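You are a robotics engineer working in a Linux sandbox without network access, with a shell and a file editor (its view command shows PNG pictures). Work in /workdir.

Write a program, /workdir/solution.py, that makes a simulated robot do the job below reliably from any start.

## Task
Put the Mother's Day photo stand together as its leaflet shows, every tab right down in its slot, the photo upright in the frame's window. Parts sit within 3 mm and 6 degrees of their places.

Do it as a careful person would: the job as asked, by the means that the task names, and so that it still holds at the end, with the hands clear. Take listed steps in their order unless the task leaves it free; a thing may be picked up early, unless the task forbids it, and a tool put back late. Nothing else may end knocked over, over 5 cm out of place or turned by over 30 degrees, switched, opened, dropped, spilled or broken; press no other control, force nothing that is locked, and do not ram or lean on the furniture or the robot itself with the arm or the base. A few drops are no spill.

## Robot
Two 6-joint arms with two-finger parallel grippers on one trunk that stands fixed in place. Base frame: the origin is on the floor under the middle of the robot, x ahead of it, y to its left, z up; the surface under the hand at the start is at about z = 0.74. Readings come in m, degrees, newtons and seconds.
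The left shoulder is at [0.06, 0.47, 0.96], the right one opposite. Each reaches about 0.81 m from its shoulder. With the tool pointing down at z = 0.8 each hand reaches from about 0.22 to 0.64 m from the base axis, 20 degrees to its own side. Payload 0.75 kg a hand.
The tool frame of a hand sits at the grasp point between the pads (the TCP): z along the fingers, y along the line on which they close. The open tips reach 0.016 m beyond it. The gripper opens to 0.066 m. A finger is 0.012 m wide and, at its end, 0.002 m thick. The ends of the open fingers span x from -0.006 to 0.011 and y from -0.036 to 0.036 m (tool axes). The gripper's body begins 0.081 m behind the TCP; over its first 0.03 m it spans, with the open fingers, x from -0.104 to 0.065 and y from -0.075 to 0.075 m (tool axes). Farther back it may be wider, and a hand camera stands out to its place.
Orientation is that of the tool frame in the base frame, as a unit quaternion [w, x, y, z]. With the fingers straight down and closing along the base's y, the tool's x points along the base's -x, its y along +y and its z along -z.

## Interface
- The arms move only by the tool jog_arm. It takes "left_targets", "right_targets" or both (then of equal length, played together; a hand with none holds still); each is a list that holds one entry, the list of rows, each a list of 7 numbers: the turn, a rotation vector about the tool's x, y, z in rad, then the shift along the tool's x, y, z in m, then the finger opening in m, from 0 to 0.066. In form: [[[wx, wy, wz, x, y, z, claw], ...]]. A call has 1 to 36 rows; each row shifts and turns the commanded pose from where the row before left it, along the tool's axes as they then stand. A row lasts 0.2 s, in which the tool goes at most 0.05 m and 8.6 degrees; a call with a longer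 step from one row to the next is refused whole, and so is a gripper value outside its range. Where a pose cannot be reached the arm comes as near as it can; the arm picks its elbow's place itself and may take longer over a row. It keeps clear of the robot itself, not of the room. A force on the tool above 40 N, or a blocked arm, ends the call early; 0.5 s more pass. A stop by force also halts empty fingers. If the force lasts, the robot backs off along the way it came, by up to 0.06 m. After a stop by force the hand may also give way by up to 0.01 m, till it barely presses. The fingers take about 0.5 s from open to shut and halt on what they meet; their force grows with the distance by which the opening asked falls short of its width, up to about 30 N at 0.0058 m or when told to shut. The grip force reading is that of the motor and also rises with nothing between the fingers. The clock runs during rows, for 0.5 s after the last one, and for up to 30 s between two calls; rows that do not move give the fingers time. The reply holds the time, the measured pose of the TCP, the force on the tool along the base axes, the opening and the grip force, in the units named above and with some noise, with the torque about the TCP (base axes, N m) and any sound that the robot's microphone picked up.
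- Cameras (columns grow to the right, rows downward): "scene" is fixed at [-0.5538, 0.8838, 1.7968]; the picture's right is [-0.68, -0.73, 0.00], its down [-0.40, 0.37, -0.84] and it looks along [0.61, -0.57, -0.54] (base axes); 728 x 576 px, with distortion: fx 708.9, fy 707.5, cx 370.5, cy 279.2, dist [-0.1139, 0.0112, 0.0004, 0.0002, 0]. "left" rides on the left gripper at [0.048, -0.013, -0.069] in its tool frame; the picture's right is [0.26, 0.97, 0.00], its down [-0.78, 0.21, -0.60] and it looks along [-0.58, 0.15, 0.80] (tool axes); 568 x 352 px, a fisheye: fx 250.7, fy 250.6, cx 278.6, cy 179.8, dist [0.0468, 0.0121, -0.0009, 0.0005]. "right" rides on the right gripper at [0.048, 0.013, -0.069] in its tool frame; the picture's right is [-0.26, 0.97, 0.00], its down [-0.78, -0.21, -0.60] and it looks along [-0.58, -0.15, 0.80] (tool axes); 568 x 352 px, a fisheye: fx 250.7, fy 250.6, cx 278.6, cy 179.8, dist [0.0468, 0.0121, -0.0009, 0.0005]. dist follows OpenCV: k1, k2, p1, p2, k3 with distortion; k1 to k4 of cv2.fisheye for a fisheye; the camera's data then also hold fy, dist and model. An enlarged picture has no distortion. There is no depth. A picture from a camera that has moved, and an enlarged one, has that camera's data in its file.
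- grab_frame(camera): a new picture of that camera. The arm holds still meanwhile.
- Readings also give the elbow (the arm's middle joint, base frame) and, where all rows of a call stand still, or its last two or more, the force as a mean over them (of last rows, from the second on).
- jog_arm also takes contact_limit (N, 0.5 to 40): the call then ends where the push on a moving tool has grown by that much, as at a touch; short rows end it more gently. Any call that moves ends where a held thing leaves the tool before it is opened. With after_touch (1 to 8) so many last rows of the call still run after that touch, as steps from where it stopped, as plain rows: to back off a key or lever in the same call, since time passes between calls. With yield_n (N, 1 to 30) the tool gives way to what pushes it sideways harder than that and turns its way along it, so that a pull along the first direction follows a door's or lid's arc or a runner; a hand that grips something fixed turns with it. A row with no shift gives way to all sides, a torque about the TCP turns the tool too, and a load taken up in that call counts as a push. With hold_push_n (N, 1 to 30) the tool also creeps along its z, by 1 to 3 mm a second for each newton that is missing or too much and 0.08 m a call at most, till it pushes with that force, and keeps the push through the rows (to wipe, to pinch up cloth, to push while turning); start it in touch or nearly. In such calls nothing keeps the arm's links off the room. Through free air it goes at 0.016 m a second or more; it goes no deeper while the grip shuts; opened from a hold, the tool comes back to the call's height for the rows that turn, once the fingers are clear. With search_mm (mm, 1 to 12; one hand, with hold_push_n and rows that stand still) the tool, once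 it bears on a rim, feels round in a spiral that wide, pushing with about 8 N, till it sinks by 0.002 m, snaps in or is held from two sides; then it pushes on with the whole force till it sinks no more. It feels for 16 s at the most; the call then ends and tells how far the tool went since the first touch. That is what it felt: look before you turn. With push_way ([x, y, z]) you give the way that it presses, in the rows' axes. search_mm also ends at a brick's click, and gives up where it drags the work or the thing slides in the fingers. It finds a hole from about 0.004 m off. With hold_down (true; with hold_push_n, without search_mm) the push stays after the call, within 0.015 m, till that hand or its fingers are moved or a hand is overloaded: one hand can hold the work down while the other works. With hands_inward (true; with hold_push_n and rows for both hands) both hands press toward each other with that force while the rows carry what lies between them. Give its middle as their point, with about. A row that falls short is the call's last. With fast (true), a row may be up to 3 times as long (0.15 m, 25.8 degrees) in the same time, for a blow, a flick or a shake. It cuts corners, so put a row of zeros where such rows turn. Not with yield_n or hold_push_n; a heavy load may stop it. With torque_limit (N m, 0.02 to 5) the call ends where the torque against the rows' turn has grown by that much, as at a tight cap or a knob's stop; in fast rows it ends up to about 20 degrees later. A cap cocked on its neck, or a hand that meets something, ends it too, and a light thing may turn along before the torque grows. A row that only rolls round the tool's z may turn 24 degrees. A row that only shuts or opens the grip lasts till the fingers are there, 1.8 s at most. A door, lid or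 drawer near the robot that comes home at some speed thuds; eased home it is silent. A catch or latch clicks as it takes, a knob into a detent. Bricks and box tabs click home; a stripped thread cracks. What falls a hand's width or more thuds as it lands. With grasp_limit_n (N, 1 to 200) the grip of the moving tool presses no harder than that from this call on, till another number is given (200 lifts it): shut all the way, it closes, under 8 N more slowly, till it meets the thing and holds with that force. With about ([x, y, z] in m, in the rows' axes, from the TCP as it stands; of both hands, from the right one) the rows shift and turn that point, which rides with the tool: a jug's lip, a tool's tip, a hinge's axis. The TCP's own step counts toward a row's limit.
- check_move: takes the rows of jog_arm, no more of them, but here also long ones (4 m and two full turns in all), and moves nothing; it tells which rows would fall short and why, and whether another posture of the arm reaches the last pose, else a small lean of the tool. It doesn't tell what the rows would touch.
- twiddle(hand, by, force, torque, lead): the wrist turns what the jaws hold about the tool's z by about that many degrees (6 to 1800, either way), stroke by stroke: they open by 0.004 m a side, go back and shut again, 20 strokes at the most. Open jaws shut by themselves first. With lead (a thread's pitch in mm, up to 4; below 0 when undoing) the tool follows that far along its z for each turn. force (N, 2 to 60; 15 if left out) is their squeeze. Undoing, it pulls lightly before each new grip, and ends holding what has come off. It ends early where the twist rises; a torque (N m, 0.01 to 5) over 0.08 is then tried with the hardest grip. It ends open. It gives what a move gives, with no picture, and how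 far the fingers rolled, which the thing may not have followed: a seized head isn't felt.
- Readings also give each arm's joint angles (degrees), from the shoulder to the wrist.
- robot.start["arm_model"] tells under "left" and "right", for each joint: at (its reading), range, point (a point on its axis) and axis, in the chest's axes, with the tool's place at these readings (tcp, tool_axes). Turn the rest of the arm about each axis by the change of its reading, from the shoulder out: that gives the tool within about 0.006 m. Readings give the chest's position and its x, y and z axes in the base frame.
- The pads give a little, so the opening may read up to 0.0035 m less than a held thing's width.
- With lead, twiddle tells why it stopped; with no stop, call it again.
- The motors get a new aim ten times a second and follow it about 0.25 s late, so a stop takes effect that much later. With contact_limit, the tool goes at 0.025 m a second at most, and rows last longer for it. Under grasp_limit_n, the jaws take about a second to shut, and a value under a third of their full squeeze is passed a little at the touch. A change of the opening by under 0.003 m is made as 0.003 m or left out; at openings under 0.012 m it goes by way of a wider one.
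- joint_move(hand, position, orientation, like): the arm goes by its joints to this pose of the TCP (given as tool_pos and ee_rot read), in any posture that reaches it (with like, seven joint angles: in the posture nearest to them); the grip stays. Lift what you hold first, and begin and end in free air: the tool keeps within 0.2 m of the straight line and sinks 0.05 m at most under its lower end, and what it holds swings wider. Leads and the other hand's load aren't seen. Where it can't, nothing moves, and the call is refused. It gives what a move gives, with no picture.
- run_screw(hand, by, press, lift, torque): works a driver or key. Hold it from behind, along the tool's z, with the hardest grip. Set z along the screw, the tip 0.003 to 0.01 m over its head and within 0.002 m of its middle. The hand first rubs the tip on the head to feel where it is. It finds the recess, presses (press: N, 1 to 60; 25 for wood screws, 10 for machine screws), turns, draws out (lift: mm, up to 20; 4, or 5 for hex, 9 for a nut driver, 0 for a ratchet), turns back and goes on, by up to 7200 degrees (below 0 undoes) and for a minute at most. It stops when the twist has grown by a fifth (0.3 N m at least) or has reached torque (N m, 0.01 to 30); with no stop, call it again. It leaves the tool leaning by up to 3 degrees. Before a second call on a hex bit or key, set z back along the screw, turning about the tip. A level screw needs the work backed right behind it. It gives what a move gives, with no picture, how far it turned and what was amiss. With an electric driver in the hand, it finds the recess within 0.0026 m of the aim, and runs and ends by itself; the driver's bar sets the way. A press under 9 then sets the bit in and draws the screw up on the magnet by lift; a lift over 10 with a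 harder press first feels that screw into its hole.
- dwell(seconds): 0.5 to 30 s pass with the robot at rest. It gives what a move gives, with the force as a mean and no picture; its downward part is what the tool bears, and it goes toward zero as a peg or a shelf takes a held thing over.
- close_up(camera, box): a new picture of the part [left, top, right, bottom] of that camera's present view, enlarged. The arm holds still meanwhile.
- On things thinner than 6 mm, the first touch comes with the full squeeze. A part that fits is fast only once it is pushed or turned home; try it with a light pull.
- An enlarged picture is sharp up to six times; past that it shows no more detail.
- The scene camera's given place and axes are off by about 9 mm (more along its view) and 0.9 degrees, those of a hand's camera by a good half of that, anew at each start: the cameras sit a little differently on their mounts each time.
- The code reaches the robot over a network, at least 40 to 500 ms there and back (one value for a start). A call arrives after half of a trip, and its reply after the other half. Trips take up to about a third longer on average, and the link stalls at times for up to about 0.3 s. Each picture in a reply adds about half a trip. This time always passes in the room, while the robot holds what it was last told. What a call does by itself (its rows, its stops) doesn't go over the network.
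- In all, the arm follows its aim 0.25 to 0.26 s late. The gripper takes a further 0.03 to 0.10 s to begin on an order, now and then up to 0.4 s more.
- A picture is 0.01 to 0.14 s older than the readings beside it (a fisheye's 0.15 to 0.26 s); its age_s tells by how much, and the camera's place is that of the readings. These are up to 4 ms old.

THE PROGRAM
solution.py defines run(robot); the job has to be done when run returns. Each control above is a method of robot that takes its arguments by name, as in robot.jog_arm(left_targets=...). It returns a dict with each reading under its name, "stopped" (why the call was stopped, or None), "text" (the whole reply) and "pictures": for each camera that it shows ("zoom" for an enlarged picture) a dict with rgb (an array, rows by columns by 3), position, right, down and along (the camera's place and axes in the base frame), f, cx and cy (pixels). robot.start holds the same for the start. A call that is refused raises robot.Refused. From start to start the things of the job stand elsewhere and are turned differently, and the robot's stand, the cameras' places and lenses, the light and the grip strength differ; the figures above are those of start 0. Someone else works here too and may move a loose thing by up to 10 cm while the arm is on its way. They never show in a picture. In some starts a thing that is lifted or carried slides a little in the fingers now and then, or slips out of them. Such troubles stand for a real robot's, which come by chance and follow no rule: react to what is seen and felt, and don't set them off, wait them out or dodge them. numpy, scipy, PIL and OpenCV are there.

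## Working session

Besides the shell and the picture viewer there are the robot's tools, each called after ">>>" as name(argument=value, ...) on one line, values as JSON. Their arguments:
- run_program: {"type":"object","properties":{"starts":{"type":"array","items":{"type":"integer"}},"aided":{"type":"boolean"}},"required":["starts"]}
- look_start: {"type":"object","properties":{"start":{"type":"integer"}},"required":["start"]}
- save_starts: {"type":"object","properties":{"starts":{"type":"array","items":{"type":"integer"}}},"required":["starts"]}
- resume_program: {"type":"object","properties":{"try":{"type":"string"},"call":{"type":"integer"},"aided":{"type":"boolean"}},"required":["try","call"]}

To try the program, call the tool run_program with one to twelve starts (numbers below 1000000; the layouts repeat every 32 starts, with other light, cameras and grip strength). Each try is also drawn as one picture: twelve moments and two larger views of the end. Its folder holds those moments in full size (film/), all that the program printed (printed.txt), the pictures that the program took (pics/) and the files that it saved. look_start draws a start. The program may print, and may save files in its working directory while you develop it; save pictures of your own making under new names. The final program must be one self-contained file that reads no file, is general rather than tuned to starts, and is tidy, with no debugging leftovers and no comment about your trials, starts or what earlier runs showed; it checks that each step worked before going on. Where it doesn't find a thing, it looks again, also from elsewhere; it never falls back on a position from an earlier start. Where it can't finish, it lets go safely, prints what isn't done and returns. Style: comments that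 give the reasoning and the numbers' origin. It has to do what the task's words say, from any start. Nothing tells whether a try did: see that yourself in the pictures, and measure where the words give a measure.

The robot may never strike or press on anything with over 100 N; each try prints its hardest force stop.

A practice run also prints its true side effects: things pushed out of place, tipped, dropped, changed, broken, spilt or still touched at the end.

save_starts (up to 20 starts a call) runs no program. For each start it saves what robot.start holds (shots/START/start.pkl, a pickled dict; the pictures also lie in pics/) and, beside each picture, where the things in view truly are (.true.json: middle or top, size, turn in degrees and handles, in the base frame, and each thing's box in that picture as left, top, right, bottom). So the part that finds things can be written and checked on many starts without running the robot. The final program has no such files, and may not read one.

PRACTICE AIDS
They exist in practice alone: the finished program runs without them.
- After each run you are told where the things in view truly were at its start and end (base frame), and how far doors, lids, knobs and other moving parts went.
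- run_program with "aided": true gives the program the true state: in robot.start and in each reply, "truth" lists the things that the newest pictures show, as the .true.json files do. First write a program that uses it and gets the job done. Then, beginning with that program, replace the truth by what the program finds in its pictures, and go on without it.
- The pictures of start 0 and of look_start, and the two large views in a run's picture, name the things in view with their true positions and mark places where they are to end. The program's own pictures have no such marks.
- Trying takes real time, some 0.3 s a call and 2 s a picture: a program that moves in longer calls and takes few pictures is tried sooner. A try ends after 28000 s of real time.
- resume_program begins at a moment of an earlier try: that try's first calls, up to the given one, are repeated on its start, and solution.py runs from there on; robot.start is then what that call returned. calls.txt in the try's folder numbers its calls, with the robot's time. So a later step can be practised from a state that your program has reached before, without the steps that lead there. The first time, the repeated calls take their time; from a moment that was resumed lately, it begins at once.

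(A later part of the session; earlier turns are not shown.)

```bash
cd /workdir && cat src/p4_arm.py src/p5_plan.py
```

```text
# ---------------------------------------------------------------- arms
# Link lengths in m, fitted to the joint and tool readings. All joints at zero stretch the arm upward.

UPPER_ARM, FOREARM, WRIST = np.array([0.05955, 0, 0.3]), 0.3, 0.19974
JOINT_AXES = np.array([Z, Y, Y, Z, Y, Z])
JOINT_PLACES = np.array([0 * Z, 0 * Z, UPPER_ARM, FOREARM * Z, 0 * Z, 0 * Z])
# Some degrees inside the joints' ranges, and off the straight elbow and wrist, where the posture could flip.
LOWEST, HIGHEST = np.array([[-110, -70, 28, -170, 10, -171], [110, 68, 146, 170, 121, 171]]) * DEG
WIDE_OPEN = 0.066
GRAIN = np.repeat([0.01 * DEG, 0.1 * MM], 3)  # the robot rounds each row to this


def rings(*sections):
    return Solid([(x, y, z) for z, xs, ys in sections for x in xs for y in ys], 'unknown')


# The robot's own parts in mm, from the task's figures and from each hand's pictures of the other.
FINGER_END = Shape(rings((16, (-2.5, 7.5), (0, 2)), (-29, (-15.5, 20.5), (2.5, 20))), pitch=1.5, margin=0.5)
FINGER_ROOT = Shape(rings((-29, (-15.5, 20.5), (2.5, 20)), (-44, (-27, 32), (3, 26)), (-81, (-27, 32), (0, 26))),
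                    pitch=4, margin=3)
PALM = Shape(block((-33, 38), (-75, 75), (-115, -81), 'unknown'), block((-40, 40), (-48, 48), (-215, -115), 'unknown'),
             rings((-135, (-104, -30), (-23, 23)), (-81, (-104, -30), (-23, 23)), (-165, (-50, -30), (-23, 23))),
             block((35, 65), (-30, 30), (-108, -79), 'unknown'), pitch=6, margin=5)
FORE_LINK = Shape(lathe([(38, -20), (42, 320)], 'unknown', 6), pitch=14, margin=8)
UPPER_LINK = Shape(rings((160, (-30, 58), (-40, 40)), (320, (-25, 80), (-40, 40))), pitch=20, margin=8)  # outer half
DECK = Shape(block((-250, 177), (-610, 610), (700, 835), 'unknown'),
             *[lathe([(75, 835), (75, 990)], 'unknown', 8, 60, y) for y in (-470, 470)], pitch=500, margin=15)


def joint_frames(joints):
    links = [pose(rot(axis * angle), place) for axis, place, angle in zip(JOINT_AXES, JOINT_PLACES, joints)]
    return list(itertools.accumulate(links, np.matmul))


def forward(joints):
    """The tool's pose as seen from the shoulder."""
    return joint_frames(joints)[-1] @ shift(Z * WRIST)


def jacobian(joints, frame):
    """The step, in the frame, that a turn of each joint makes."""
    return np.array([adjoint(inv(frame) @ link)[:, :3] @ axis
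                     for link, axis in zip(joint_frames(joints), JOINT_AXES)]).T


def inverse(tools):
    """The joints for any number of tool poses; not a number where the wrist is out of reach."""
    wrist = tools[..., :3, 3] - tools[..., :3, 2] * WRIST
    upper, bend, far = norm(UPPER_ARM), np.arctan2(UPPER_ARM[0], UPPER_ARM[2]), norm(wrist)
    far = np.where((far < upper + FOREARM) & (far > 0.1), far, np.nan)
    waist = np.arctan2(wrist[..., 1], wrist[..., 0])
    shoulder = (np.arctan2(norm(wrist[..., :2]), wrist[..., 2]) - bend
                - np.arccos((upper ** 2 + far ** 2 - FOREARM ** 2) / (2 * upper * far)))
    elbow = np.arccos((far ** 2 - upper ** 2 - FOREARM ** 2) / (2 * upper * FOREARM)) + bend
    outward, pitch = unit(wrist * (1, 1, 0)), (shoulder + elbow)[..., None]
    forearm = np.stack([outward * np.cos(pitch) - Z * np.sin(pitch), np.cross(Z, outward),
                        outward * np.sin(pitch) + Z * np.cos(pitch)], -2)
    rest = forearm @ tools[..., :3, :3]
    return np.stack([waist, shoulder, elbow, np.arctan2(rest[..., 1, 2], rest[..., 0, 2]),
                     np.arccos(rest[..., 2, 2].clip(-1, 1)), np.arctan2(rest[..., 2, 1], -rest[..., 2, 0])], -1)


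def leeway(joints):
    """How far the joints are from their nearest limit; below zero where they can't be taken. The wrist has to stay
    0.18 m off the waist's axis, too, or the arm folds up against the trunk."""
    shoulder, elbow = joints[..., 1], joints[..., 2]
    out = UPPER_ARM[0] * np.cos(shoulder) + UPPER_ARM[2] * np.sin(shoulder) + FOREARM * np.sin(shoulder + elbow)
    room = np.minimum(joints - LOWEST, HIGHEST - joints).min(-1)
    return np.nan_to_num(np.minimum(room, (out - 0.18) / FOREARM), nan=-1)


def camera_pose(picture):
    axes = np.c_[picture['right'], picture['down'], picture['along']]
    return pose(Rotation.from_matrix(axes).as_matrix(), picture['position'])


class Calibration:
    """Where an arm truly is, given its joint readings.

    Each joint reads some degrees off, and the shoulder and the camera sit some mm from their places. These 18
    errors are fitted to all the poses in which the hand's camera has found itself over the board."""

    DOUBT = np.r_[np.array([2, 1.5, 1.5, 3, 3, 3]) * DEG, [0.5 * DEG] * 3, [5 * MM] * 3,
                  [0.4 * DEG] * 3, np.array([25, 25, 4]) * MM]
    SCATTER = spread(0.08, 0.4)  # what the 18 errors leave unexplained

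    def __init__(self, shoulder, lens):
        self.given = shoulder, lens
        self.sights = []
        self.cover = np.diag(self.DOUBT ** 2)
        self.take(np.zeros(18))

    def take(self, errors):
        self.errors, self.offsets = errors, errors[:6]
        self.lens, self.shoulder = self.given[1] @ motion(errors[6:12]), self.given[0] @ motion(errors[12:])

    def tool(self, joints):
        return self.shoulder @ forward(joints + self.offsets)

    def camera(self, joints):
        return self.tool(joints) @ self.lens

    def joints(self, tools):
        return inverse(inv(self.shoulder) @ tools) - self.offsets

    def slopes(self, joints):
        camera = forward(joints + self.offsets) @ self.lens
        return np.c_[jacobian(joints + self.offsets, camera), np.eye(6), adjoint(inv(camera))]

    def doubt(self, joints):
        """The covariance of the camera's pose."""
        slopes = self.slopes(joints)
        return slopes @ self.cover @ slopes.T + self.SCATTER

    def learn(self, joints, camera, info):
        self.sights.append((joints, camera, np.linalg.solve(np.eye(6) + info @ self.SCATTER, info)))
        for wary in (False, True, True):
            stiffness, pull = np.diag(self.DOUBT ** -2), -self.errors / self.DOUBT ** 2
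            for joints, camera, weight in self.sights:
                miss, slopes = step_of(inv(self.camera(joints)) @ camera), self.slopes(joints)
                weighted = slopes.T @ weight / (1 + wary * miss @ weight @ miss / 15)
                stiffness, pull = stiffness + weighted @ slopes, pull + weighted @ miss
            self.cover = np.linalg.inv(stiffness)
            self.take(self.errors + self.cover @ pull)


class Drive:
    """Leads an arm's joints to wanted readings.

    Friction leaves each joint short of its command, the shoulder by some 3 degrees when it lifts. So each
    command is set ahead by the lag expected for the way the joint is going. A Kalman filter learns these lags
    from every free move, along with the commanded pose itself, which the robot doesn't tell."""

    def __init__(self, robot, side):
        self.robot, self.side = robot, side
        self.place = np.array([0.06, 0.47 if side == 'left' else -0.47, 0.96])
        self.read(robot.start)
        self.command, self.opening, self.ways = forward(self.joints), WIDE_OPEN, np.zeros(6)
        # Each joint's friction, the sag of shoulder and elbow, and what the present posture adds to both.
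        self.lags = np.r_[0.28, 1.35, 0.55, 0.15, 0.22, 0.2, 1.7, 0.45, np.zeros(12)] * DEG
        self.cover = np.diag(np.r_[[0.6 * DEG] * 3, [5 * MM] * 3, self.lags / 5 + 0.03 * DEG] ** 2)
        self.forget_posture()

    def forget_posture(self):
        self.lags[8:] = self.cover[14:] = self.cover[:, 14:] = 0
        self.cover[14:, 14:] = np.diag(np.tile([0.08, 0.2, 0.2, 0.1, 0.1, 0.15], 2) * DEG) ** 2

    def read(self, reply):
        """The joints read to 0.1 degree only, a mm at the tool; the tool's own reading makes them finer."""
        self.reply, self.width, self.squeeze = reply, reply[self.side + '_width'], reply[self.side + '_grip_force']
        self.force = np.array(reply[self.side + '_ft_force'])
        signs = (-1, 1, 1, -1, 1, -1) if self.side == 'left' else 1
        joints = np.delete(reply[self.side + '_joint angles'], 2) * signs * DEG
        tool = forward(joints)[:3, 3]
        miss = reply[self.side + '_tool_pos'] - self.place - tool
        self.joints = joints + np.linalg.pinv(jacobian(joints, shift(tool))[3:]) @ miss

    @staticmethod
    def lag_terms(joints, ways):
        """How much of each of the lags shows in each joint. Those of shoulder and elbow grow with their load."""
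        elbow = np.sin(joints[1] + joints[2])
        shoulder = max(0.6 * np.sin(joints[1] + 0.2) + 0.45 * elbow, 0.1)
        loads = np.diag([1, shoulder, elbow, 1, 1, 1])
        return np.c_[-loads * ways, loads[:, 1:3], -np.diag(ways), np.eye(6)]

    def follow(self, path, scatter):
        """Takes the joints through these readings, a row for each. `scatter` is by how many degrees the lags vary
        after such a move; it is None if the move may end in a touch, and so teaches nothing."""
        aims, last = [], self.joints
        for joints in path:
            self.ways = (self.ways + (joints - last) / (0.04 * DEG)).clip(-1, 1)  # a hair's breadth turns nothing
            aims.append(joints - self.lag_terms(joints, self.ways) @ self.lags)
            last = joints
        self.send([forward(aim) for aim in aims + aims[-1:]])
        if scatter:
            self.learn(aims[-1], scatter * DEG)

    def send(self, commands):
        rows = []
        for command in commands:
            start, step = self.command, step_of(inv(self.command) @ command)
            count = int(max(norm(step[:3]) / (8 * DEG), norm(step[3:]) / 0.047)) + 1  # a row's limits
            for i in range(count):
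                row = (step_of(inv(self.command) @ start @ motion(step * (i + 1) / count)) / GRAIN).round() * GRAIN
                self.command = self.command @ motion(row)
                rows.append([*row.tolist(), self.opening])
        for first in range(0, len(rows), 36):
            self.read(self.robot.jog_arm(**{self.side + '_targets': [rows[first:first + 36]]}))
            if self.reply['stopped'] or 'out of reach' in self.reply['text']:
                # The robot then takes the pose that it has got to as the commanded one.
                self.command = forward(self.joints)
                self.cover[:6, :6] += spread(1.5, 10)
                raise Trouble(f"the {self.side} arm stopped: {self.reply['stopped'] or 'out of reach'}")

    def learn(self, aim, scatter):
        to_joints = np.linalg.inv(jacobian(aim, np.eye(4)))
        terms = self.lag_terms(self.joints, self.ways)
        slopes = np.c_[to_joints, terms]
        noise = to_joints @ spread(0, 0.7) @ to_joints.T + np.eye(6) * scatter ** 2  # it never lands twice alike
        self.cover[:6, :6] += spread(0.005, 0.05)
        gain = self.cover @ slopes.T @ np.linalg.inv(slopes @ self.cover @ slopes.T + noise)
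        change = gain @ (self.joints - aim - terms @ self.lags).clip(-2 * DEG, 2 * DEG)
        self.cover -= gain @ slopes @ self.cover
        self.command, self.lags = motion(change[:6]) @ self.command, self.lags + change[6:]

    def relax(self):
        """Takes off any push: each joint's command goes to the middle of its friction."""
        self.ways = np.zeros(6)
        self.follow([self.joints], None)

    def set_fingers(self, opening, rows=4):
        self.opening = float(min(opening, WIDE_OPEN))
        self.send([self.command] * rows)

    def pinch(self, opening):
        """Closes gently on something frail; a limit on the force would be passed at the touch. The fingers go by
        3 mm at the least, and once they touch, they go 3 mm more for any shortfall. So the last step is asked as
        just over 2 mm: it is made as 3 and leaves no shortfall."""
        self.set_fingers(opening + 3 * MM)
        for step in 2.05, 2.4:
            if self.width > opening + 2 * MM:
                with contextlib.suppress(Trouble):  # what gives way may be reported as lost
                    self.set_fingers(self.width - step * MM, 1)


class Arm:
    """One arm: its drive, its calibration, its shape, and the part that it holds."""

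    def __init__(self, robot, side, board):
        self.robot, self.side, self.drive = robot, side, Drive(robot, side)
        tool = shift(self.drive.place) @ forward(self.drive.joints)
        self.true = Calibration(inv(board) @ shift(self.drive.place),
                                inv(tool) @ camera_pose(robot.start['pictures'][side]))
        self.held, self.hold = None, None  # the part, and its pose in the tool's frame

    @property
    def joints(self):
        return self.drive.joints

    @property
    def tool(self):
        return self.true.tool(self.joints)

    def bodies(self, joints=None, opening=None):
        joints = self.joints if joints is None else joints
        frames = [self.true.shoulder @ frame for frame in joint_frames(joints + self.true.offsets)]
        return hand_bodies(frames[5] @ shift(Z * WRIST), self.drive.width if opening is None else opening) + [
            Body('forearm', FORE_LINK, frames[2]), Body('upper arm', UPPER_LINK, frames[1])]

    def loaded(self, joints):
        """The same with the part in the fingers."""
        load = [Body('load', self.held.shape, self.true.tool(joints) @ self.hold)] if self.held else []
        return self.bodies(joints) + load

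    def reach(self, tools):
        joints = self.true.joints(tools)
        if np.any(leeway(joints) < -4 * DEG):
            raise Trouble(f'the {self.side} arm does not reach there')
        return joints

    def glide(self, *tools, step=0.006, touching=False):
        self.drive.follow(self.reach(line(self.tool, *tools, step=step)), None if touching else 0.08)

    def caution(self, joints):
        """How far to keep off things: the arm trails its path, and its calibration may be off."""
        return min(0.012 + 2 * np.sqrt(np.trace(self.true.doubt(joints)[3:, 3:])), 0.05)

    def travel(self, stops):
        """Runs the joints from each of these postures to the next, easing off and in."""
        path = []
        for start, end in zip(stops, stops[1:]):
            count = int(sweep(start, end) / 0.03) + 3
            path += [start + (end - start) * (1 - np.cos(np.pi * (i + 1) / count)) / 2 for i in range(count)]
        self.drive.forget_posture()
        self.drive.follow(path, 0.35)


def hand_bodies(tool, opening):
    fingers = [tool @ pose(np.diag([side, side, 1]), (FINGERTIP[0] * (1 - side), side * opening / 2, 0))
               for side in (1, -1)]
    return [Body('finger', shape, at) for shape in (FINGER_END, FINGER_ROOT) for at in fingers] + [
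        Body('palm', PALM, tool)]


def line(*tools, step):
    """The tool's poses, row by row, along straight lines from the first of these through the others."""
    stages = []
    for last, tool in zip(tools, tools[1:]):
        move = step_of(inv(last) @ tool)
        count = int(max(norm(move[3:]), norm(move[:3]) * 0.15) / step) + 1
        stages += [last @ motion(move * (i + 1) / count) for i in range(count)]
        stages += stages[-1:] * 2 * (tool is not tools[-1])  # the arm is late; don't cut the corner
    return np.array(stages)


def sweep(start, end):
    """Roughly the longest way that any point of the arm goes between two postures."""
    return norm((end - start) * (0.7, 0.7, 0.5, 0.25, 0.3, 0.2))


def route(arm, goal, obstacles):
    """Postures between which the joints can run straight. If the direct way is blocked, the arm is raised and
    drawn in at either end, by more and more, and at last by steps at random."""
    ends, caution = (arm.joints, goal), arm.caution(goal)
    gaps = [clearance(arm.loaded(end), obstacles, caution) - 2 * MM for end in ends]

    def clear(start, end):
        count = int(sweep(start, end) / 0.012) + 2
        for joints in np.random.default_rng(0).permutation(np.linspace(start, end, count)):
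            # Less room will do close to an end that has less.
            need = min(caution, *[gap + sweep(joints, end) / 8 for gap, end in zip(gaps, ends)])
            if clearance(arm.loaded(joints), obstacles, need) < need:
                return False
        return True

    random = np.random.default_rng(0)
    lifts = [(0, -up, fold, 0, 0, 0) for up, fold in ((8, 0), (12, 12), (18, 0), (25, 20), (35, 5), (45, 45), (60, 35))]
    steps = np.r_[lifts, random.normal((0, -8, 6, 0, 0, 0), (12, 10, 14, 25, 20, 25), (150, 6))
                  * random.uniform(0.2, 1.5, (150, 1))] * DEG
    ways = [[ends[0]]], [[goal]]
    if clear(*ends):
        return list(ends)
    for (index, step), side in itertools.product(enumerate(steps), ways):
        way = side[random.integers(len(side)) if index >= len(lifts) else 0]
        joints = (way[-1] + step).clip(LOWEST, HIGHEST)
        if leeway(joints) >= 0 and clear(way[-1], joints):
            side.append(way + [joints])
            if clear(ways[0][-1][-1], ways[1][-1][-1]):
                return ways[0][-1] + ways[1][-1][::-1]
    return None


# ---------------------------------------------------------------- planning

class Station:
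    """One end of a pick and put: the part's turn there, the fingers' opening, and the shift that takes the open
    hand clear of everything."""

    def __init__(self, turn, opening, away):
        self.turn, self.opening, self.away = turn, opening, away


class Leg:
    """One pick and put."""

    def __init__(self, arm, grip, socket, start, end):
        self.arm, self.grip, self.socket, self.start, self.end = arm, grip, socket, start, end


class Plan:
    """The cheapest way to bring a part home: directly, or by way of one or two stops at which it is gripped anew,
    since no one grip or arm serves for every pair of places.

    `costs` holds a cost for each place, turn of the part, grip and arm. At first it tells only of reach. The
    slower check for room is made just for the entries of the cheapest way, till that way holds good."""

    def __init__(self, part, stops, arms, obstacles, later=None, direct=True):
        """The obstacles may be others `later`, when the part goes home. Unless `direct`, it has to make a stop."""
        kind = part.kind
        self.kind, self.arms, self.sockets = kind, arms, [None, part.home, *stops]
        self.obstacles = [obstacles, later or obstacles] + [obstacles + (later or [])] * len(stops)
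        self.places = np.array([part.pose] + [socket.pose(kind.carry) for socket in self.sockets[1:]])
        self.tools = (self.places[:, None] @ kind.turns)[:, :, None] @ np.array([grip.tool for grip in kind.grips])
        self.costs = np.stack([self.reach_costs(arm) for arm in arms], -1)
        self.stations = {}
        # A further stop costs about as much as an awkward grip, and one in a slot twice that.
        self.tolls = np.array([0, 0] + [3 if stop.depth else 1.5 for stop in stops])
        self.direct = direct
        self.best = self.costs.min(1).reshape(len(self.places), -1)
        self.links = np.array([(self.best + row).min(1) for row in self.best])
        while True:
            self.cost, entries = self.cheapest()
            unchecked = [entry for entry in entries if entry not in self.stations]
            if not unchecked:
                break
            self.check(min(unchecked))
        self.legs = [Leg(arms[put[3]], kind.grips[put[2]], self.sockets[put[0]], self.stations[pick], self.stations[put])
                     for pick, put in zip(entries[::2], entries[1::2])]

    def reach_costs(self, arm):
        joints = arm.true.joints(np.array([self.tools, shift(Z * self.kind.rise) @ self.tools]))
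        room = leeway(joints).min(0)
        outline = np.vstack([apply(body.pose, body.shape.corners) for body in hand_bodies(np.eye(4), 0.02)])
        lowest = (self.tools[..., 2, :3] @ outline.T).min(-1) + self.tools[..., 2, 3]
        cost = (np.exp(-room.clip(0) / (5 * DEG)) + np.exp((30 * DEG - joints[0, ..., 2]) / (18 * DEG))
                + 10 * self.tools[..., 2, 1] ** 2 + np.array([grip.cost for grip in self.kind.grips]) / 2)
        return np.where((room > 0) & (lowest > TABLE_TOP * MM), cost, np.inf)

    def cheapest(self):
        first, last = self.links[0] + self.tolls, self.links[1] + self.tolls
        first[:2] = last[:2] = np.inf
        single, double = first + self.links[1], first[:, None] + self.links + last
        cost, stops = min((self.links[0, 1] if self.direct else np.inf, ()), (single.min(), (single.argmin(),)),
                          (double.min(), divmod(double.argmin(), len(first))))
        entries = []
        for ends in zip((0, *stops), (*stops, 1)) if np.isfinite(cost) else ():
            grip, arm = divmod(self.best[list(ends)].sum(0).argmin(), len(self.arms))
            entries += [(place, self.costs[place, :, grip, arm].argmin(), grip, arm) for place in ends]
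        return cost, entries

    def check(self, entry):
        """Adds the cost of scant room, and chooses the opening that leaves the fingers most on both sides."""
        place, turn, grip, arm = entry
        tool, width, obstacles = self.tools[entry[:3]], self.kind.grips[grip].width, self.obstacles[place]
        part = [Body('part', self.kind.shape, self.places[place] @ self.kind.turns[turn])]
        room, opening = -1, width
        if clearance(hand_bodies(tool, width + 3 * MM), part + obstacles, 0) >= 0:
            room, opening = max((clearance(hand_bodies(tool, opening), obstacles, (opening - width) / 2), opening)
                                for opening in np.minimum(width + np.array([4, 7, 10, 13]) * MM, WIDE_OPEN))

        def gap(by, most, bodies):
            joints = self.arms[arm].true.joints(shift(by) @ tool)
            return clearance(self.arms[arm].bodies(joints, opening), bodies, most) if leeway(joints) > 0 else -1

        for rise in np.arange(0, self.kind.rise, 0.012):
            room = gap(Z * rise, room, obstacles) if room > 0 else room
        # The open hand leaves half upward and half backward, in the plane between its fingers.
        for away in np.outer(np.arange(0.012, 0.16, 0.012), unit(Z - tool[:3, 1] * tool[2, 1] - tool[:3, 2])):
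            free = gap(away, 0.012, part + obstacles) if room > 0 else room
            room = min(room, free)
            if room <= 0 or (free >= 0.012 and norm(away) > 0.04):
                break
        self.stations[entry] = Station(self.kind.turns[turn], opening, away)
        self.costs[entry] += 2.5 * np.exp(-room / (1.5 * MM)) if room > 0 else np.inf
        self.best[place] = self.costs[place].min(0).ravel()
        self.links[place] = self.links[:, place] = (self.best + self.best[place]).min(1)


def viewpoints(arm, target, distances, heights, random, count=120):
    """Places from which the arm's camera can look at a point, each with the postures that do it. `heights` is
    the range of degrees above the level. The point is kept 24 degrees over the picture's middle, clear of the
    fingers."""
    height, round_about = random.uniform(*heights, count) * DEG, random.uniform(0, 2 * np.pi, count)
    rolls = random.uniform(0, 1, (count, 1)) + np.arange(0, 360, 20) * DEG
    angles = np.stack(np.broadcast_arrays(round_about[:, None], np.pi / 2 + height[:, None], rolls), -1)
    turns = Rotation.from_euler('ZYZ', angles.reshape(-1, 3)).as_matrix().reshape(count, -1, 3, 3)
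    places = target - turns[:, 0, :, 2] * random.uniform(*distances, (count, 1))
    cameras = np.zeros(turns.shape[:2] + (4, 4)) + np.eye(4)
    cameras[..., :3, :3], cameras[..., :3, 3] = turns @ rot(-24 * DEG * X), places[:, None]
    joints = arm.true.joints(cameras @ inv(arm.true.lens))
    usable = leeway(joints) > 4 * DEG
    return [(place, postures[good]) for place, postures, good in zip(places, joints, usable) if good.any()]


def in_sight(place, points, bodies):
    """Which of the points show from a place."""
    return cast(bodies, place, unit(points - place))[0] > norm(points - place) - 2 * MM


def stops_for(part, parts, obstacles):
    """Where a part can be left for a moment: in an empty slot that fits or, if it is loose, in the open on the mat."""
    spare = {STRUT: [('dress', 90), ('dress', -90)], LETTER_O: [('right', 0)], LETTER_M: [('right', 0)]}
    spare = [slot(parts[0], *place) for place in spare.get(part.kind, [])]
    stops = [stop for stop in spare if all(norm(other.pose[:2, 3] - stop.pose()[:2, 3]) > 0.01 for other in parts)]
    standing = [body for body in obstacles if body.high[2] > (MAT_TOP + 1) * MM]
    points = np.array(list(itertools.product(range(-160, -95, 15), range(-300, 301, 15), [MAT_TOP + 5]))) * MM
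    room = np.min([body.shape.distance(apply(inv(body.pose), points)) for body in standing], 0)
    for _ in range(3):
        index = (room.clip(0, 0.065) - np.abs(points[:, 1]) / 10).argmax()
        if not part.socket and room[index] > norm(part.shape.high - part.shape.low) / 2 + 5 * MM:
            for rest, yaw in itertools.product(part.kind.rests, range(0, 360, 360 if part.kind is HAT else 30)):
                lying = pose(rot(Z * yaw * DEG)) @ rest
                middle = apply(lying, part.kind.middle)
                stops.append(Socket(MAT, shift([*(points[index] - middle)[:2], MAT_TOP * MM]) @ lying))
        room[norm(points - points[index]) < 0.07] = -1
    return stops
```

```bash
cd /workdir && cat src/p6_bench.py src/z_dev.py src/x5.py src/x3.py
```

```text
# ---------------------------------------------------------------- looking

PARKED = np.array([0, -25, 115, 0, 70, 0]) * DEG  # drawn in and high up, beside the mat

UNSEEN = [Body('loose parts', ROOM[0].shape, shift(Z * 0.09))]  # a rose on end is that high

IN_SOCKET = spread(1.5, np.array([0.4, 0.4, 2]))  # the doubt about a part that stands in a socket

# Places (x, y) that each hand looks at in turn. The first ones have many edges round them.
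SURVEY = {'left': [(0, 60), (-40, 200), (-60, 0), (70, 130), (-140, 120), (70, 20), (-130, 300), (-20, -60)],
          'right': [(0, -100), (-50, -230), (-60, -20), (70, -130), (-140, -150), (40, -360), (-130, -370), (-20, 50)]}


class Bench:
    """What is known of the table, the parts and the arms, and the ways of looking at them."""

    def __init__(self, robot):
        self.robot, self.parts, self.random = robot, kit(), np.random.default_rng(0)
        self.base = self.parts[0]
        self.place_robot(np.eye(4))

    def place_robot(self, board):
        self.arms = [Arm(self.robot, side, board) for side in ('left', 'right')]
        self.room = ROOM + [Body('deck', DECK, inv(board))]

    def other(self, arm):
        return self.arms[arm is self.arms[0]]

    def things(self, *without):
        """All that stands still."""
        held = [arm.held for arm in self.arms]
        return BOARD + self.room + [part for part in self.parts if part.known and part not in (*held, *without)]

    def obstacles(self, arm, *without):
        other = self.other(arm)
        return self.things(*without) + other.loaded(other.joints)

    def go(self, arm, postures, more=()):
        """Takes the first of the postures that has room and a free way to it. `more` is space to keep out of, or to
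        get out of."""
        obstacles = self.obstacles(arm)
        roomy = (joints for joints in postures
                 if clearance(arm.loaded(joints), obstacles + list(more), 0.1) > arm.caution(joints))
        obstacles += [body for body in more if clearance(arm.loaded(arm.joints), [body]) > 0.01]
        for joints in itertools.islice(roomy, 8):
            stops = route(arm, joints, obstacles)
            if stops:
                return arm.travel(stops)
        raise Trouble(f'the {arm.side} arm has no free way')

    def go_to(self, arm, tool):
        stops = route(arm, arm.reach(tool), self.obstacles(arm))
        if not stops:
            raise Trouble(f'the {arm.side} arm has no free way')
        arm.travel(stops)

    def park(self, arm):
        if sweep(arm.joints, PARKED) > 0.05:
            self.go(arm, [PARKED])

    def find_room(self):
        """Finds the board and the leaflet, to a few cm, with the scene camera."""
        data = self.robot.start['pictures']['scene']
        for _ in range(3):
            view = View([Picture(data)], camera_pose(data), self.arms[0].bodies() + self.arms[1].bodies() + self.room[-1:])
            seen = find_board(view, self.parts)
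            if seen:
                board = view.pose @ inv(seen.pose)  # any tilt in this is the camera's
                self.place_robot(pose(rot(rotvec(board) * Z), apply(board, Z * MAT_TOP * MM) * (1, 1, 0)))
                self.room += find_leaflet([seen], self.things())
                return
            data = self.robot.grab_frame(camera='scene')['pictures']['scene']
        raise Trouble('the board was not found')

    def look(self, arm, points=None):
        """A view from a hand's camera, with a close-up of the points if there are any. The camera finds its own
        pose from the board's edges, and the arm's calibration learns from that."""
        wide = Picture(self.robot.grab_frame(camera=arm.side)['pictures'][arm.side])
        view = View([wide], arm.true.camera(arm.joints), self.robot_parts(arm))
        view.balance(self.things())
        doubt = 2 * arm.true.doubt(arm.joints)
        if len(arm.true.sights) < 4:  # the base slides when parts are put in, so it is a landmark only at first
            view = lock_on(view, self.things(), doubt)
            for doubt in spread(2, 10), spread(0.7, 4):
                fit = self.find_camera(view, BOARD + [self.base], doubt)
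        else:
            fit = self.find_camera(view, BOARD, doubt)
        if fit:
            arm.true.learn(arm.joints, view.pose, fit.info)
        view.robot_parts = self.robot_parts(arm)
        if points is not None:
            view.pictures += self.close_up(arm, view, points).pictures
        return view

    def close_up(self, arm, view, points):
        """A new, enlarged view of the points, from where the arm has taken a wide one."""
        wide, pictures = view.pictures[0], []
        box = wide.box_round(apply(inv(view.pose), points))
        if box:
            pictures = [Picture(self.robot.close_up(camera=arm.side, box=box)['pictures']['zoom'])]
            pictures[0].tint = wide.tint
        return View(pictures, view.pose, self.robot_parts(arm))

    def robot_parts(self, arm):
        """What the arm's camera may see of the robot."""
        return arm.bodies()[:4] + self.other(arm).bodies()

    def scenery(self):
        return self.things() + [arm.held for arm in self.arms if arm.held]

    def find_camera(self, view, landmarks, doubt):
        """Corrects the view's pose. Right fits find some 90 % of the edges, wrong ones under 50 %."""
        fit = Fit([view], landmarks, self.scenery(), view.pose, doubt)
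        if fit.share < 0.55:
            return None
        view.pose = inv(fit.moved) @ view.pose
        return fit

    def survey(self):
        """Looks the table over with both hands, in the postures about which their calibration knows least."""
        views = [self.look(arm) for arm in self.arms]
        for arm in self.arms:
            self.park(self.other(arm))
            for x, y in SURVEY[arm.side]:
                places = viewpoints(arm, spot(x, y, MAT_TOP)[:3, 3], (0.2, 0.36), (45, 90), self.random, 60)
                postures = [self.random.choice(postures) for _, postures in places]
                self.go(arm, sorted(postures, key=lambda joints: -np.linalg.det(arm.true.doubt(joints))), UNSEEN)
                views.append(self.look(arm))
        return views

    def find(self, parts, views):
        """Seeks the parts all over the table in these views. The likeliest sighting is given out first, so that
        no part is taken for another."""
        bodies = self.things()
        evidence = [Evidence(view, view.pictures[0], bodies) for view in views]
        places = lattice(range(-250, 300, 8), range(-620, 600, 8), 0, [0])
        above = Z * 8  # so high that the rays are as good as plumb
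        rays = unit(places[:, :3, 3] + Z * MAT_TOP * MM - above)
        places[:, :3, 3] = above + rays * cast(BOARD + ROOM[:1] + [self.base], above, rays)[0][:, None]
        found = [(*sighting, kind) for kind in dict.fromkeys(part.kind for part in parts)
                 for sighting in sightings(kind, evidence, bodies, places)]
        for merit, at, kind in sorted(found, key=lambda sighting: -sighting[0]):
            missing = [part for part in parts if part.kind is kind and not part.known]
            if missing and merit > 0.1 and all(norm(part.middle - apply(at, kind.middle)) > 0.014
                                                for part in self.parts if part.known):
                missing[0].put(at)
                missing[0].known = True

    def move(self, part, by):
        """Notes that a part has moved, and with it all that sits in it."""
        part.put(by @ part.pose)
        for guest in self.parts:
            if guest.socket and guest.socket.host is part:
                self.move(guest, by)

    def measure(self, part, views, doubt, frame=None):
        """Fits the part's pose to the views, from a guess with this doubt in this frame (else the board's axes at
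        the part's origin). Tells whether the part was seen there, or gives None if it would be hidden."""
        frame = shift(part.pose[:3, 3]) if frame is None else frame
        if part.kind.round:  # its spin doesn't show
            axis = part.pose[:3, 2] @ frame[:3, :3]
            across = np.eye(3) - 0.99 * np.outer(axis, axis)
            doubt = doubt.copy()
            doubt[:3, :3] = across @ doubt[:3, :3] @ across
        fit = Fit(views, [part], self.scenery(), frame, doubt, spacing=5)
        seen = bool(fit.share > (0.45 if part.kind.round else 0.55)) if fit.count > 12 else None
        if seen:
            self.move(part, fit.moved)
        return seen

    def watch(self, arm, sets, more, unlike=(), heights=(8, 60)):
        """Brings the arm's camera to where it sees most of each of these sets of points. One picture tells distance
        to a few mm only, so a further one should look across the lines of sight of the views that it is `unlike`."""
        target, bodies, rated = np.vstack(sets).mean(0), self.scenery() + self.other(arm).bodies(), []
        for place, postures in viewpoints(arm, target, (0.13, 0.36), heights, self.random, 200):
            merit = 3 * np.mean([np.sqrt(in_sight(place, points, bodies).mean()) for points in sets])
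            merit -= 2 * norm(place - target)
            merit += 3 * min([0.75] + [norm(np.cross(unit(view.pose[:3, 3] - target), unit(place - target)))
                                       for view in unlike])
            rated += [(merit - 0.4 * sweep(joints, arm.joints), joints) for joints in postures]
        self.go(arm, [joints for _, joints in sorted(rated, key=lambda pair: -pair[0])], more)

    def look_round(self, points, count=3):
        """Views of some points from several sides, by the nearer hand."""
        arm, views = min(self.arms, key=lambda arm: norm(arm.true.shoulder[:3, 3] - points.mean(0))), []
        self.park(self.other(arm))
        for _ in range(count):
            self.watch(arm, [points[::len(points) // 40 + 1]], UNSEEN, views, (15, 85))
            views.append(self.look(arm, np.r_[points, points.mean(0) + np.r_[np.eye(3), -np.eye(3)] * 0.045]))
        return views

    def fills_window(self, photo):
        """Down in its pocket the photo shows no edge. Its grass then fills the foot of the window, and has far less
        blue in it than the frame's back or the photo's white border."""
        points = apply(photo.pose, np.array([(-1.3, y, 14) for y in range(-4, 22, 2)]) * MM)
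        view, = self.look_round(points, 1)
        picture = view.pictures[-1]
        tones = tone(picture.sample(picture.project(apply(inv(view.pose), points))[None]))[0] - picture.tint
        note('window', np.median(tones, 0))  #D
        return np.median(tones[:, 2]) < -0.2

    def sees_rose(self, arm):
        """Whether a hand's camera shows petals or a calyx between the fingertips. They may be in deep shade, so only
        the hue counts. Wood is reddish too, but has less blue in it."""
        picture = self.look(arm).pictures[0]
        patch = FINGERTIP + lattice(range(-5, 6), range(-5, 6), -4, [0])[:, :3, 3]
        rgb = picture.sample(picture.project(apply(inv(arm.true.lens), patch))[None])[0]
        _, red, blue = (tone(rgb, floor=2) - picture.tint).T
        note('holding', np.mean((red > 0.3) & (blue > -0.25) | (red < -0.3) & (blue < -0.3)), arm.drive.width / MM)  #D
        return np.mean((red > 0.3) & (blue > -0.25) | (red < -0.3) & (blue < -0.3)) > 0.5

    def stands_in(self, part, socket, views):
        """Fits the part to the views at whatever depth in a socket suits them best, and tells whether it is there."""
        others = [body for body in self.scenery() if body is not part]
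        guesses = [socket.pose(sunk) for sunk in np.arange(socket.depth, 0, -0.006)]
        best = max((Fit(views, [Body(part.name, part.shape, at)], others, at, IN_SOCKET, spacing=5) for at in guesses),
                   key=lambda fit: fit.found - fit.count / 2)
        part.put(best.moved @ best.frame)
        return bool(self.measure(part, views, IN_SOCKET))

    def seek(self, part, at):
        """Looks for a part about a pose: in a socket there, or else lying loose."""
        part.put(at)
        part.known = True  # the hands keep off the place meanwhile
        part.settle()
        if part.kind is PHOTO and part.socket is part.home and self.fills_window(part):
            return
        views = self.look_round(apply(at, part.shape.dots))
        self.measure(self.base, views, level_spread(1.5, 3))
        # Roses creep, so loose neighbours are sought anew as well.
        near = [other for other in self.parts[1:] if other is not part and other.known and not other.socket
                and norm(other.middle - part.middle) < 0.09]
        if not any(self.stands_in(part, socket, views) for socket in dict.fromkeys(part.visited)
                   if socket.depth and norm(socket.seat[:2, 3] - at[:2, 3]) < 0.03):
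            for each in part, *near:
                each.known, each.socket = False, None
            self.find([part, *near], views)
            for other in near:
                other.known = True

    def locate(self, part):
        """Makes sure of where a part is: it looks where the part should be, then where it has been, then everywhere."""
        places = []
        for at in [part.pose] * part.known + [socket.seat for socket in part.visited[:-3:-1]]:
            if all(norm(at[:3, 3] - place) > 0.04 for place in places):
                places.append(at[:3, 3])
                self.seek(part, at)
                if part.known:
                    return part.settle()
        self.find([part], self.survey())
        raise Trouble(f"the {part.name} is {'elsewhere' if part.known else 'nowhere to be seen'}")

    def inspect(self):
        """Looks the stand over: where the base is, and whether each part still sits in its place."""
        base, standing = self.base, [part for part in self.parts[1:] if part.socket is part.home]
        views = self.look_round(np.vstack([apply(part.pose, part.shape.corners) for part in (base, *standing)]))
        if not self.measure(base, views, level_spread(5, 8)):
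            evidence = [Evidence(view, view.pictures[0], BOARD + self.room) for view in views]
            poses = base.pose @ lattice(range(-110, 111, 10), range(-110, 111, 10), 0, range(-30, 31, 10))
            best = poses[sum(seen.score(base.shape, poses) for seen in evidence).argmax()]
            self.move(base, best @ inv(base.pose))
            if not self.measure(base, views, level_spread(5, 8)):
                raise Trouble('the base is not to be seen')
        for part in standing:
            seen = part.kind is PHOTO or self.measure(part, views, IN_SOCKET)
            part.settle()
            if seen is False:
                part.socket = None
        note('INSPECT', [part.name for part in standing if not part.socket])  #D

# ---- development wrapper
import pickle, time, os, traceback
np.set_printoptions(precision=2, suppress=True, linewidth=200)
UNITS = np.r_[[DEG] * 3, [MM] * 3]
NOTES, LOG, STATE = [], [], {'pic': 0}
def note(*a):
    NOTES.append(f'[{len(LOG)}] ' + ' '.join(f'{x:.2f}' if isinstance(x, float) else str(x) for x in a))
class Rec:
    def __init__(s, robot): s.r, s.start, s.Refused = robot, robot.start, robot.Refused; s.see(robot.start)
    def see(s, r):
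        for t in r.get('truth') or []:
            l = STATE.setdefault('truth', {}).setdefault(t['name'], [])
            if all(norm(np.subtract(t['centre'], u['centre'])) > .005 for u in l): l.append(t)
    def __getattr__(s, n):
        def f(**k):
            t0 = time.time(); r = getattr(s.r, n)(**k); o = dict(r); s.see(r); o['wall'] = time.time() - t0
            o['pictures'] = {c: {a: b for a, b in v.items() if a != 'rgb'} for c, v in (r.get('pictures') or {}).items()}
            LOG.append((n, k, o))
            for v in (r.get('pictures') or {}).values(): v['id'] = len(LOG)
            return r
        return f
_pi = Picture.__init__
def _pinit(s, data): _pi(s, data); s.id = data.get('id', 0)
Picture.__init__ = _pinit
FITS = []
def _named(bodies): return [(b.name, SHAPES.index(b.shape), b.pose.copy()) for b in bodies]
SHAPES = [b.shape for b in BOARD + ROOM + kit()] + [LEAFLET, DECK, FINGER_END, FINGER_ROOT, PALM, FORE_LINK, UPPER_LINK]
_fi = Fit.__init__
def _finit(s, views, targets, others, frame, prior, *a, **k):
    rec = dict(call=len(LOG), views=[([(p.id, p.tint) for p in v.pictures], v.pose.copy(), _named(v.robot_parts)) for v in views],
               targets=_named(targets), others=_named([b for b in others if b not in targets]), frame=frame.copy(), prior=prior, a=a, k=k)
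    _fi(s, views, targets, others, frame, prior, *a, **k)
    rec.update(share=s.share, count=s.count, step=s.step); FITS.append(rec)
    if targets[0] is BOARD[0]: note(f'   fit{len(FITS)-1} cam', s.share, s.count, s.step / UNITS)
    elif targets[0].name != 'leaflet': note(f'   fit{len(FITS)-1}', targets[0].name, s.share, s.count, s.step / UNITS)
Fit.__init__ = _finit
MOVES = []
_fo = Drive.follow
def _follow(s, path, learn):
    q0 = s.joints; _fo(s, path, learn); MOVES.append(dict(call=len(LOG), side=s.side, learn=learn, q0=q0, path=np.array(path), q=s.joints, ways=s.ways, lags=s.lags.copy()))
Drive.follow = _follow
def use_truth(job):
    T = STATE.get('truth')
    if not T: return
    O = np.array(T['pocket frame'][0]['centre']) * [1, 1, 0] - [.085, .265, 0]; by = {p.name: p for p in job.parts}
    for n, l in {'little sun hat': ['hat'], 'matchbox planter': ['planter'], 'short paper rose': ['left short rose', 'right short rose'], 'tall paper rose': ['tall rose']}.items():
        for m, t in zip(l, T.get(n, [])[-len(l):]):
            kind = by[m].kind; y = t['yaw'] * DEG
            R = rot(Z * (y - np.pi / 2)) @ rot(Y * t['tilt'] * DEG) if 'rose' in n else rot(Z * (y + np.pi / 2)) @ rot(Y * t['tilt'] * DEG * (t['tilt'] > 60)) if kind is PLANTER else np.eye(3)
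            by[m].put(pose(R, np.array(t['centre']) - O - R @ kind.middle)); by[m].known = True
def _shared(): return [STATE['robot']] + SHAPES + BOARD + ROOM + [p.kind for p in kit()]
def checkpoint(job):
    sh = _shared()
    class P(pickle.Pickler):
        def persistent_id(s, o):
            if isinstance(o, type) and globals().get(o.__name__) is o: return o.__name__
            return next((i for i, x in enumerate(sh) if x is o), None)
    with open(f'state{len(LOG) + STATE.get("base", 0)}.pkl', 'wb') as f: P(f).dump(job)
    note('checkpoint', time.process_time())
_run = run
def run(robot):
    pickle.dump(robot.start, open('start.pkl', 'wb')); STATE['robot'] = Rec(robot); t0 = time.time()
    try: _run(STATE['robot'])
    except Exception: note(traceback.format_exc()); print(traceback.format_exc()[-120:])
    finally:
        open('notes.txt', 'w').write('\n'.join(NOTES) + '\n'); pickle.dump((LOG, FITS, MOVES), open('log.pkl', 'wb'))
        print(len(LOG), 'calls', int(time.time() - t0), 's, cpu', int(time.process_time()))

_adv = Job.advance
def _a(s):
    if len(LOG) > 1150: raise SystemError('too long')
    _adv(s)
Job.advance = _a

# planter and roses only, each rose gripped many times
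Job.unfinished = lambda s: [p for p in s.parts[10:] if p.socket is not p.home]
Job.cornered = lambda s, p: False
_pinch = Drive.pinch
def _p(s, o):
    out = []
    for i in range(10):
        wide = s.opening; _pinch(s, o); out.append(f"{s.width*1000:.1f}/{s.squeeze}{'!' if s.reply['stopped'] else ''}")
        s.set_fingers(max(wide, .025), 1)
    note('CYCLES', *out); _pinch(s, o)
Drive.pinch = _p
_rel = Carry.release
def _r(s):
    _rel(s)
    if s.leg.grip.light:
        v = s.bench.look(s.arm); note('holding EMPTY', Evidence(v, v.pictures[0], s.bench.things(s.part)).score(s.part.shape, (s.arm.tool @ s.arm.hold)[None])[0])
Carry.release = _r
_adv = Job.advance
def _a(s):
    if len(LOG) > 480: raise SystemError('too long')
    _adv(s)
Job.advance = _a
```

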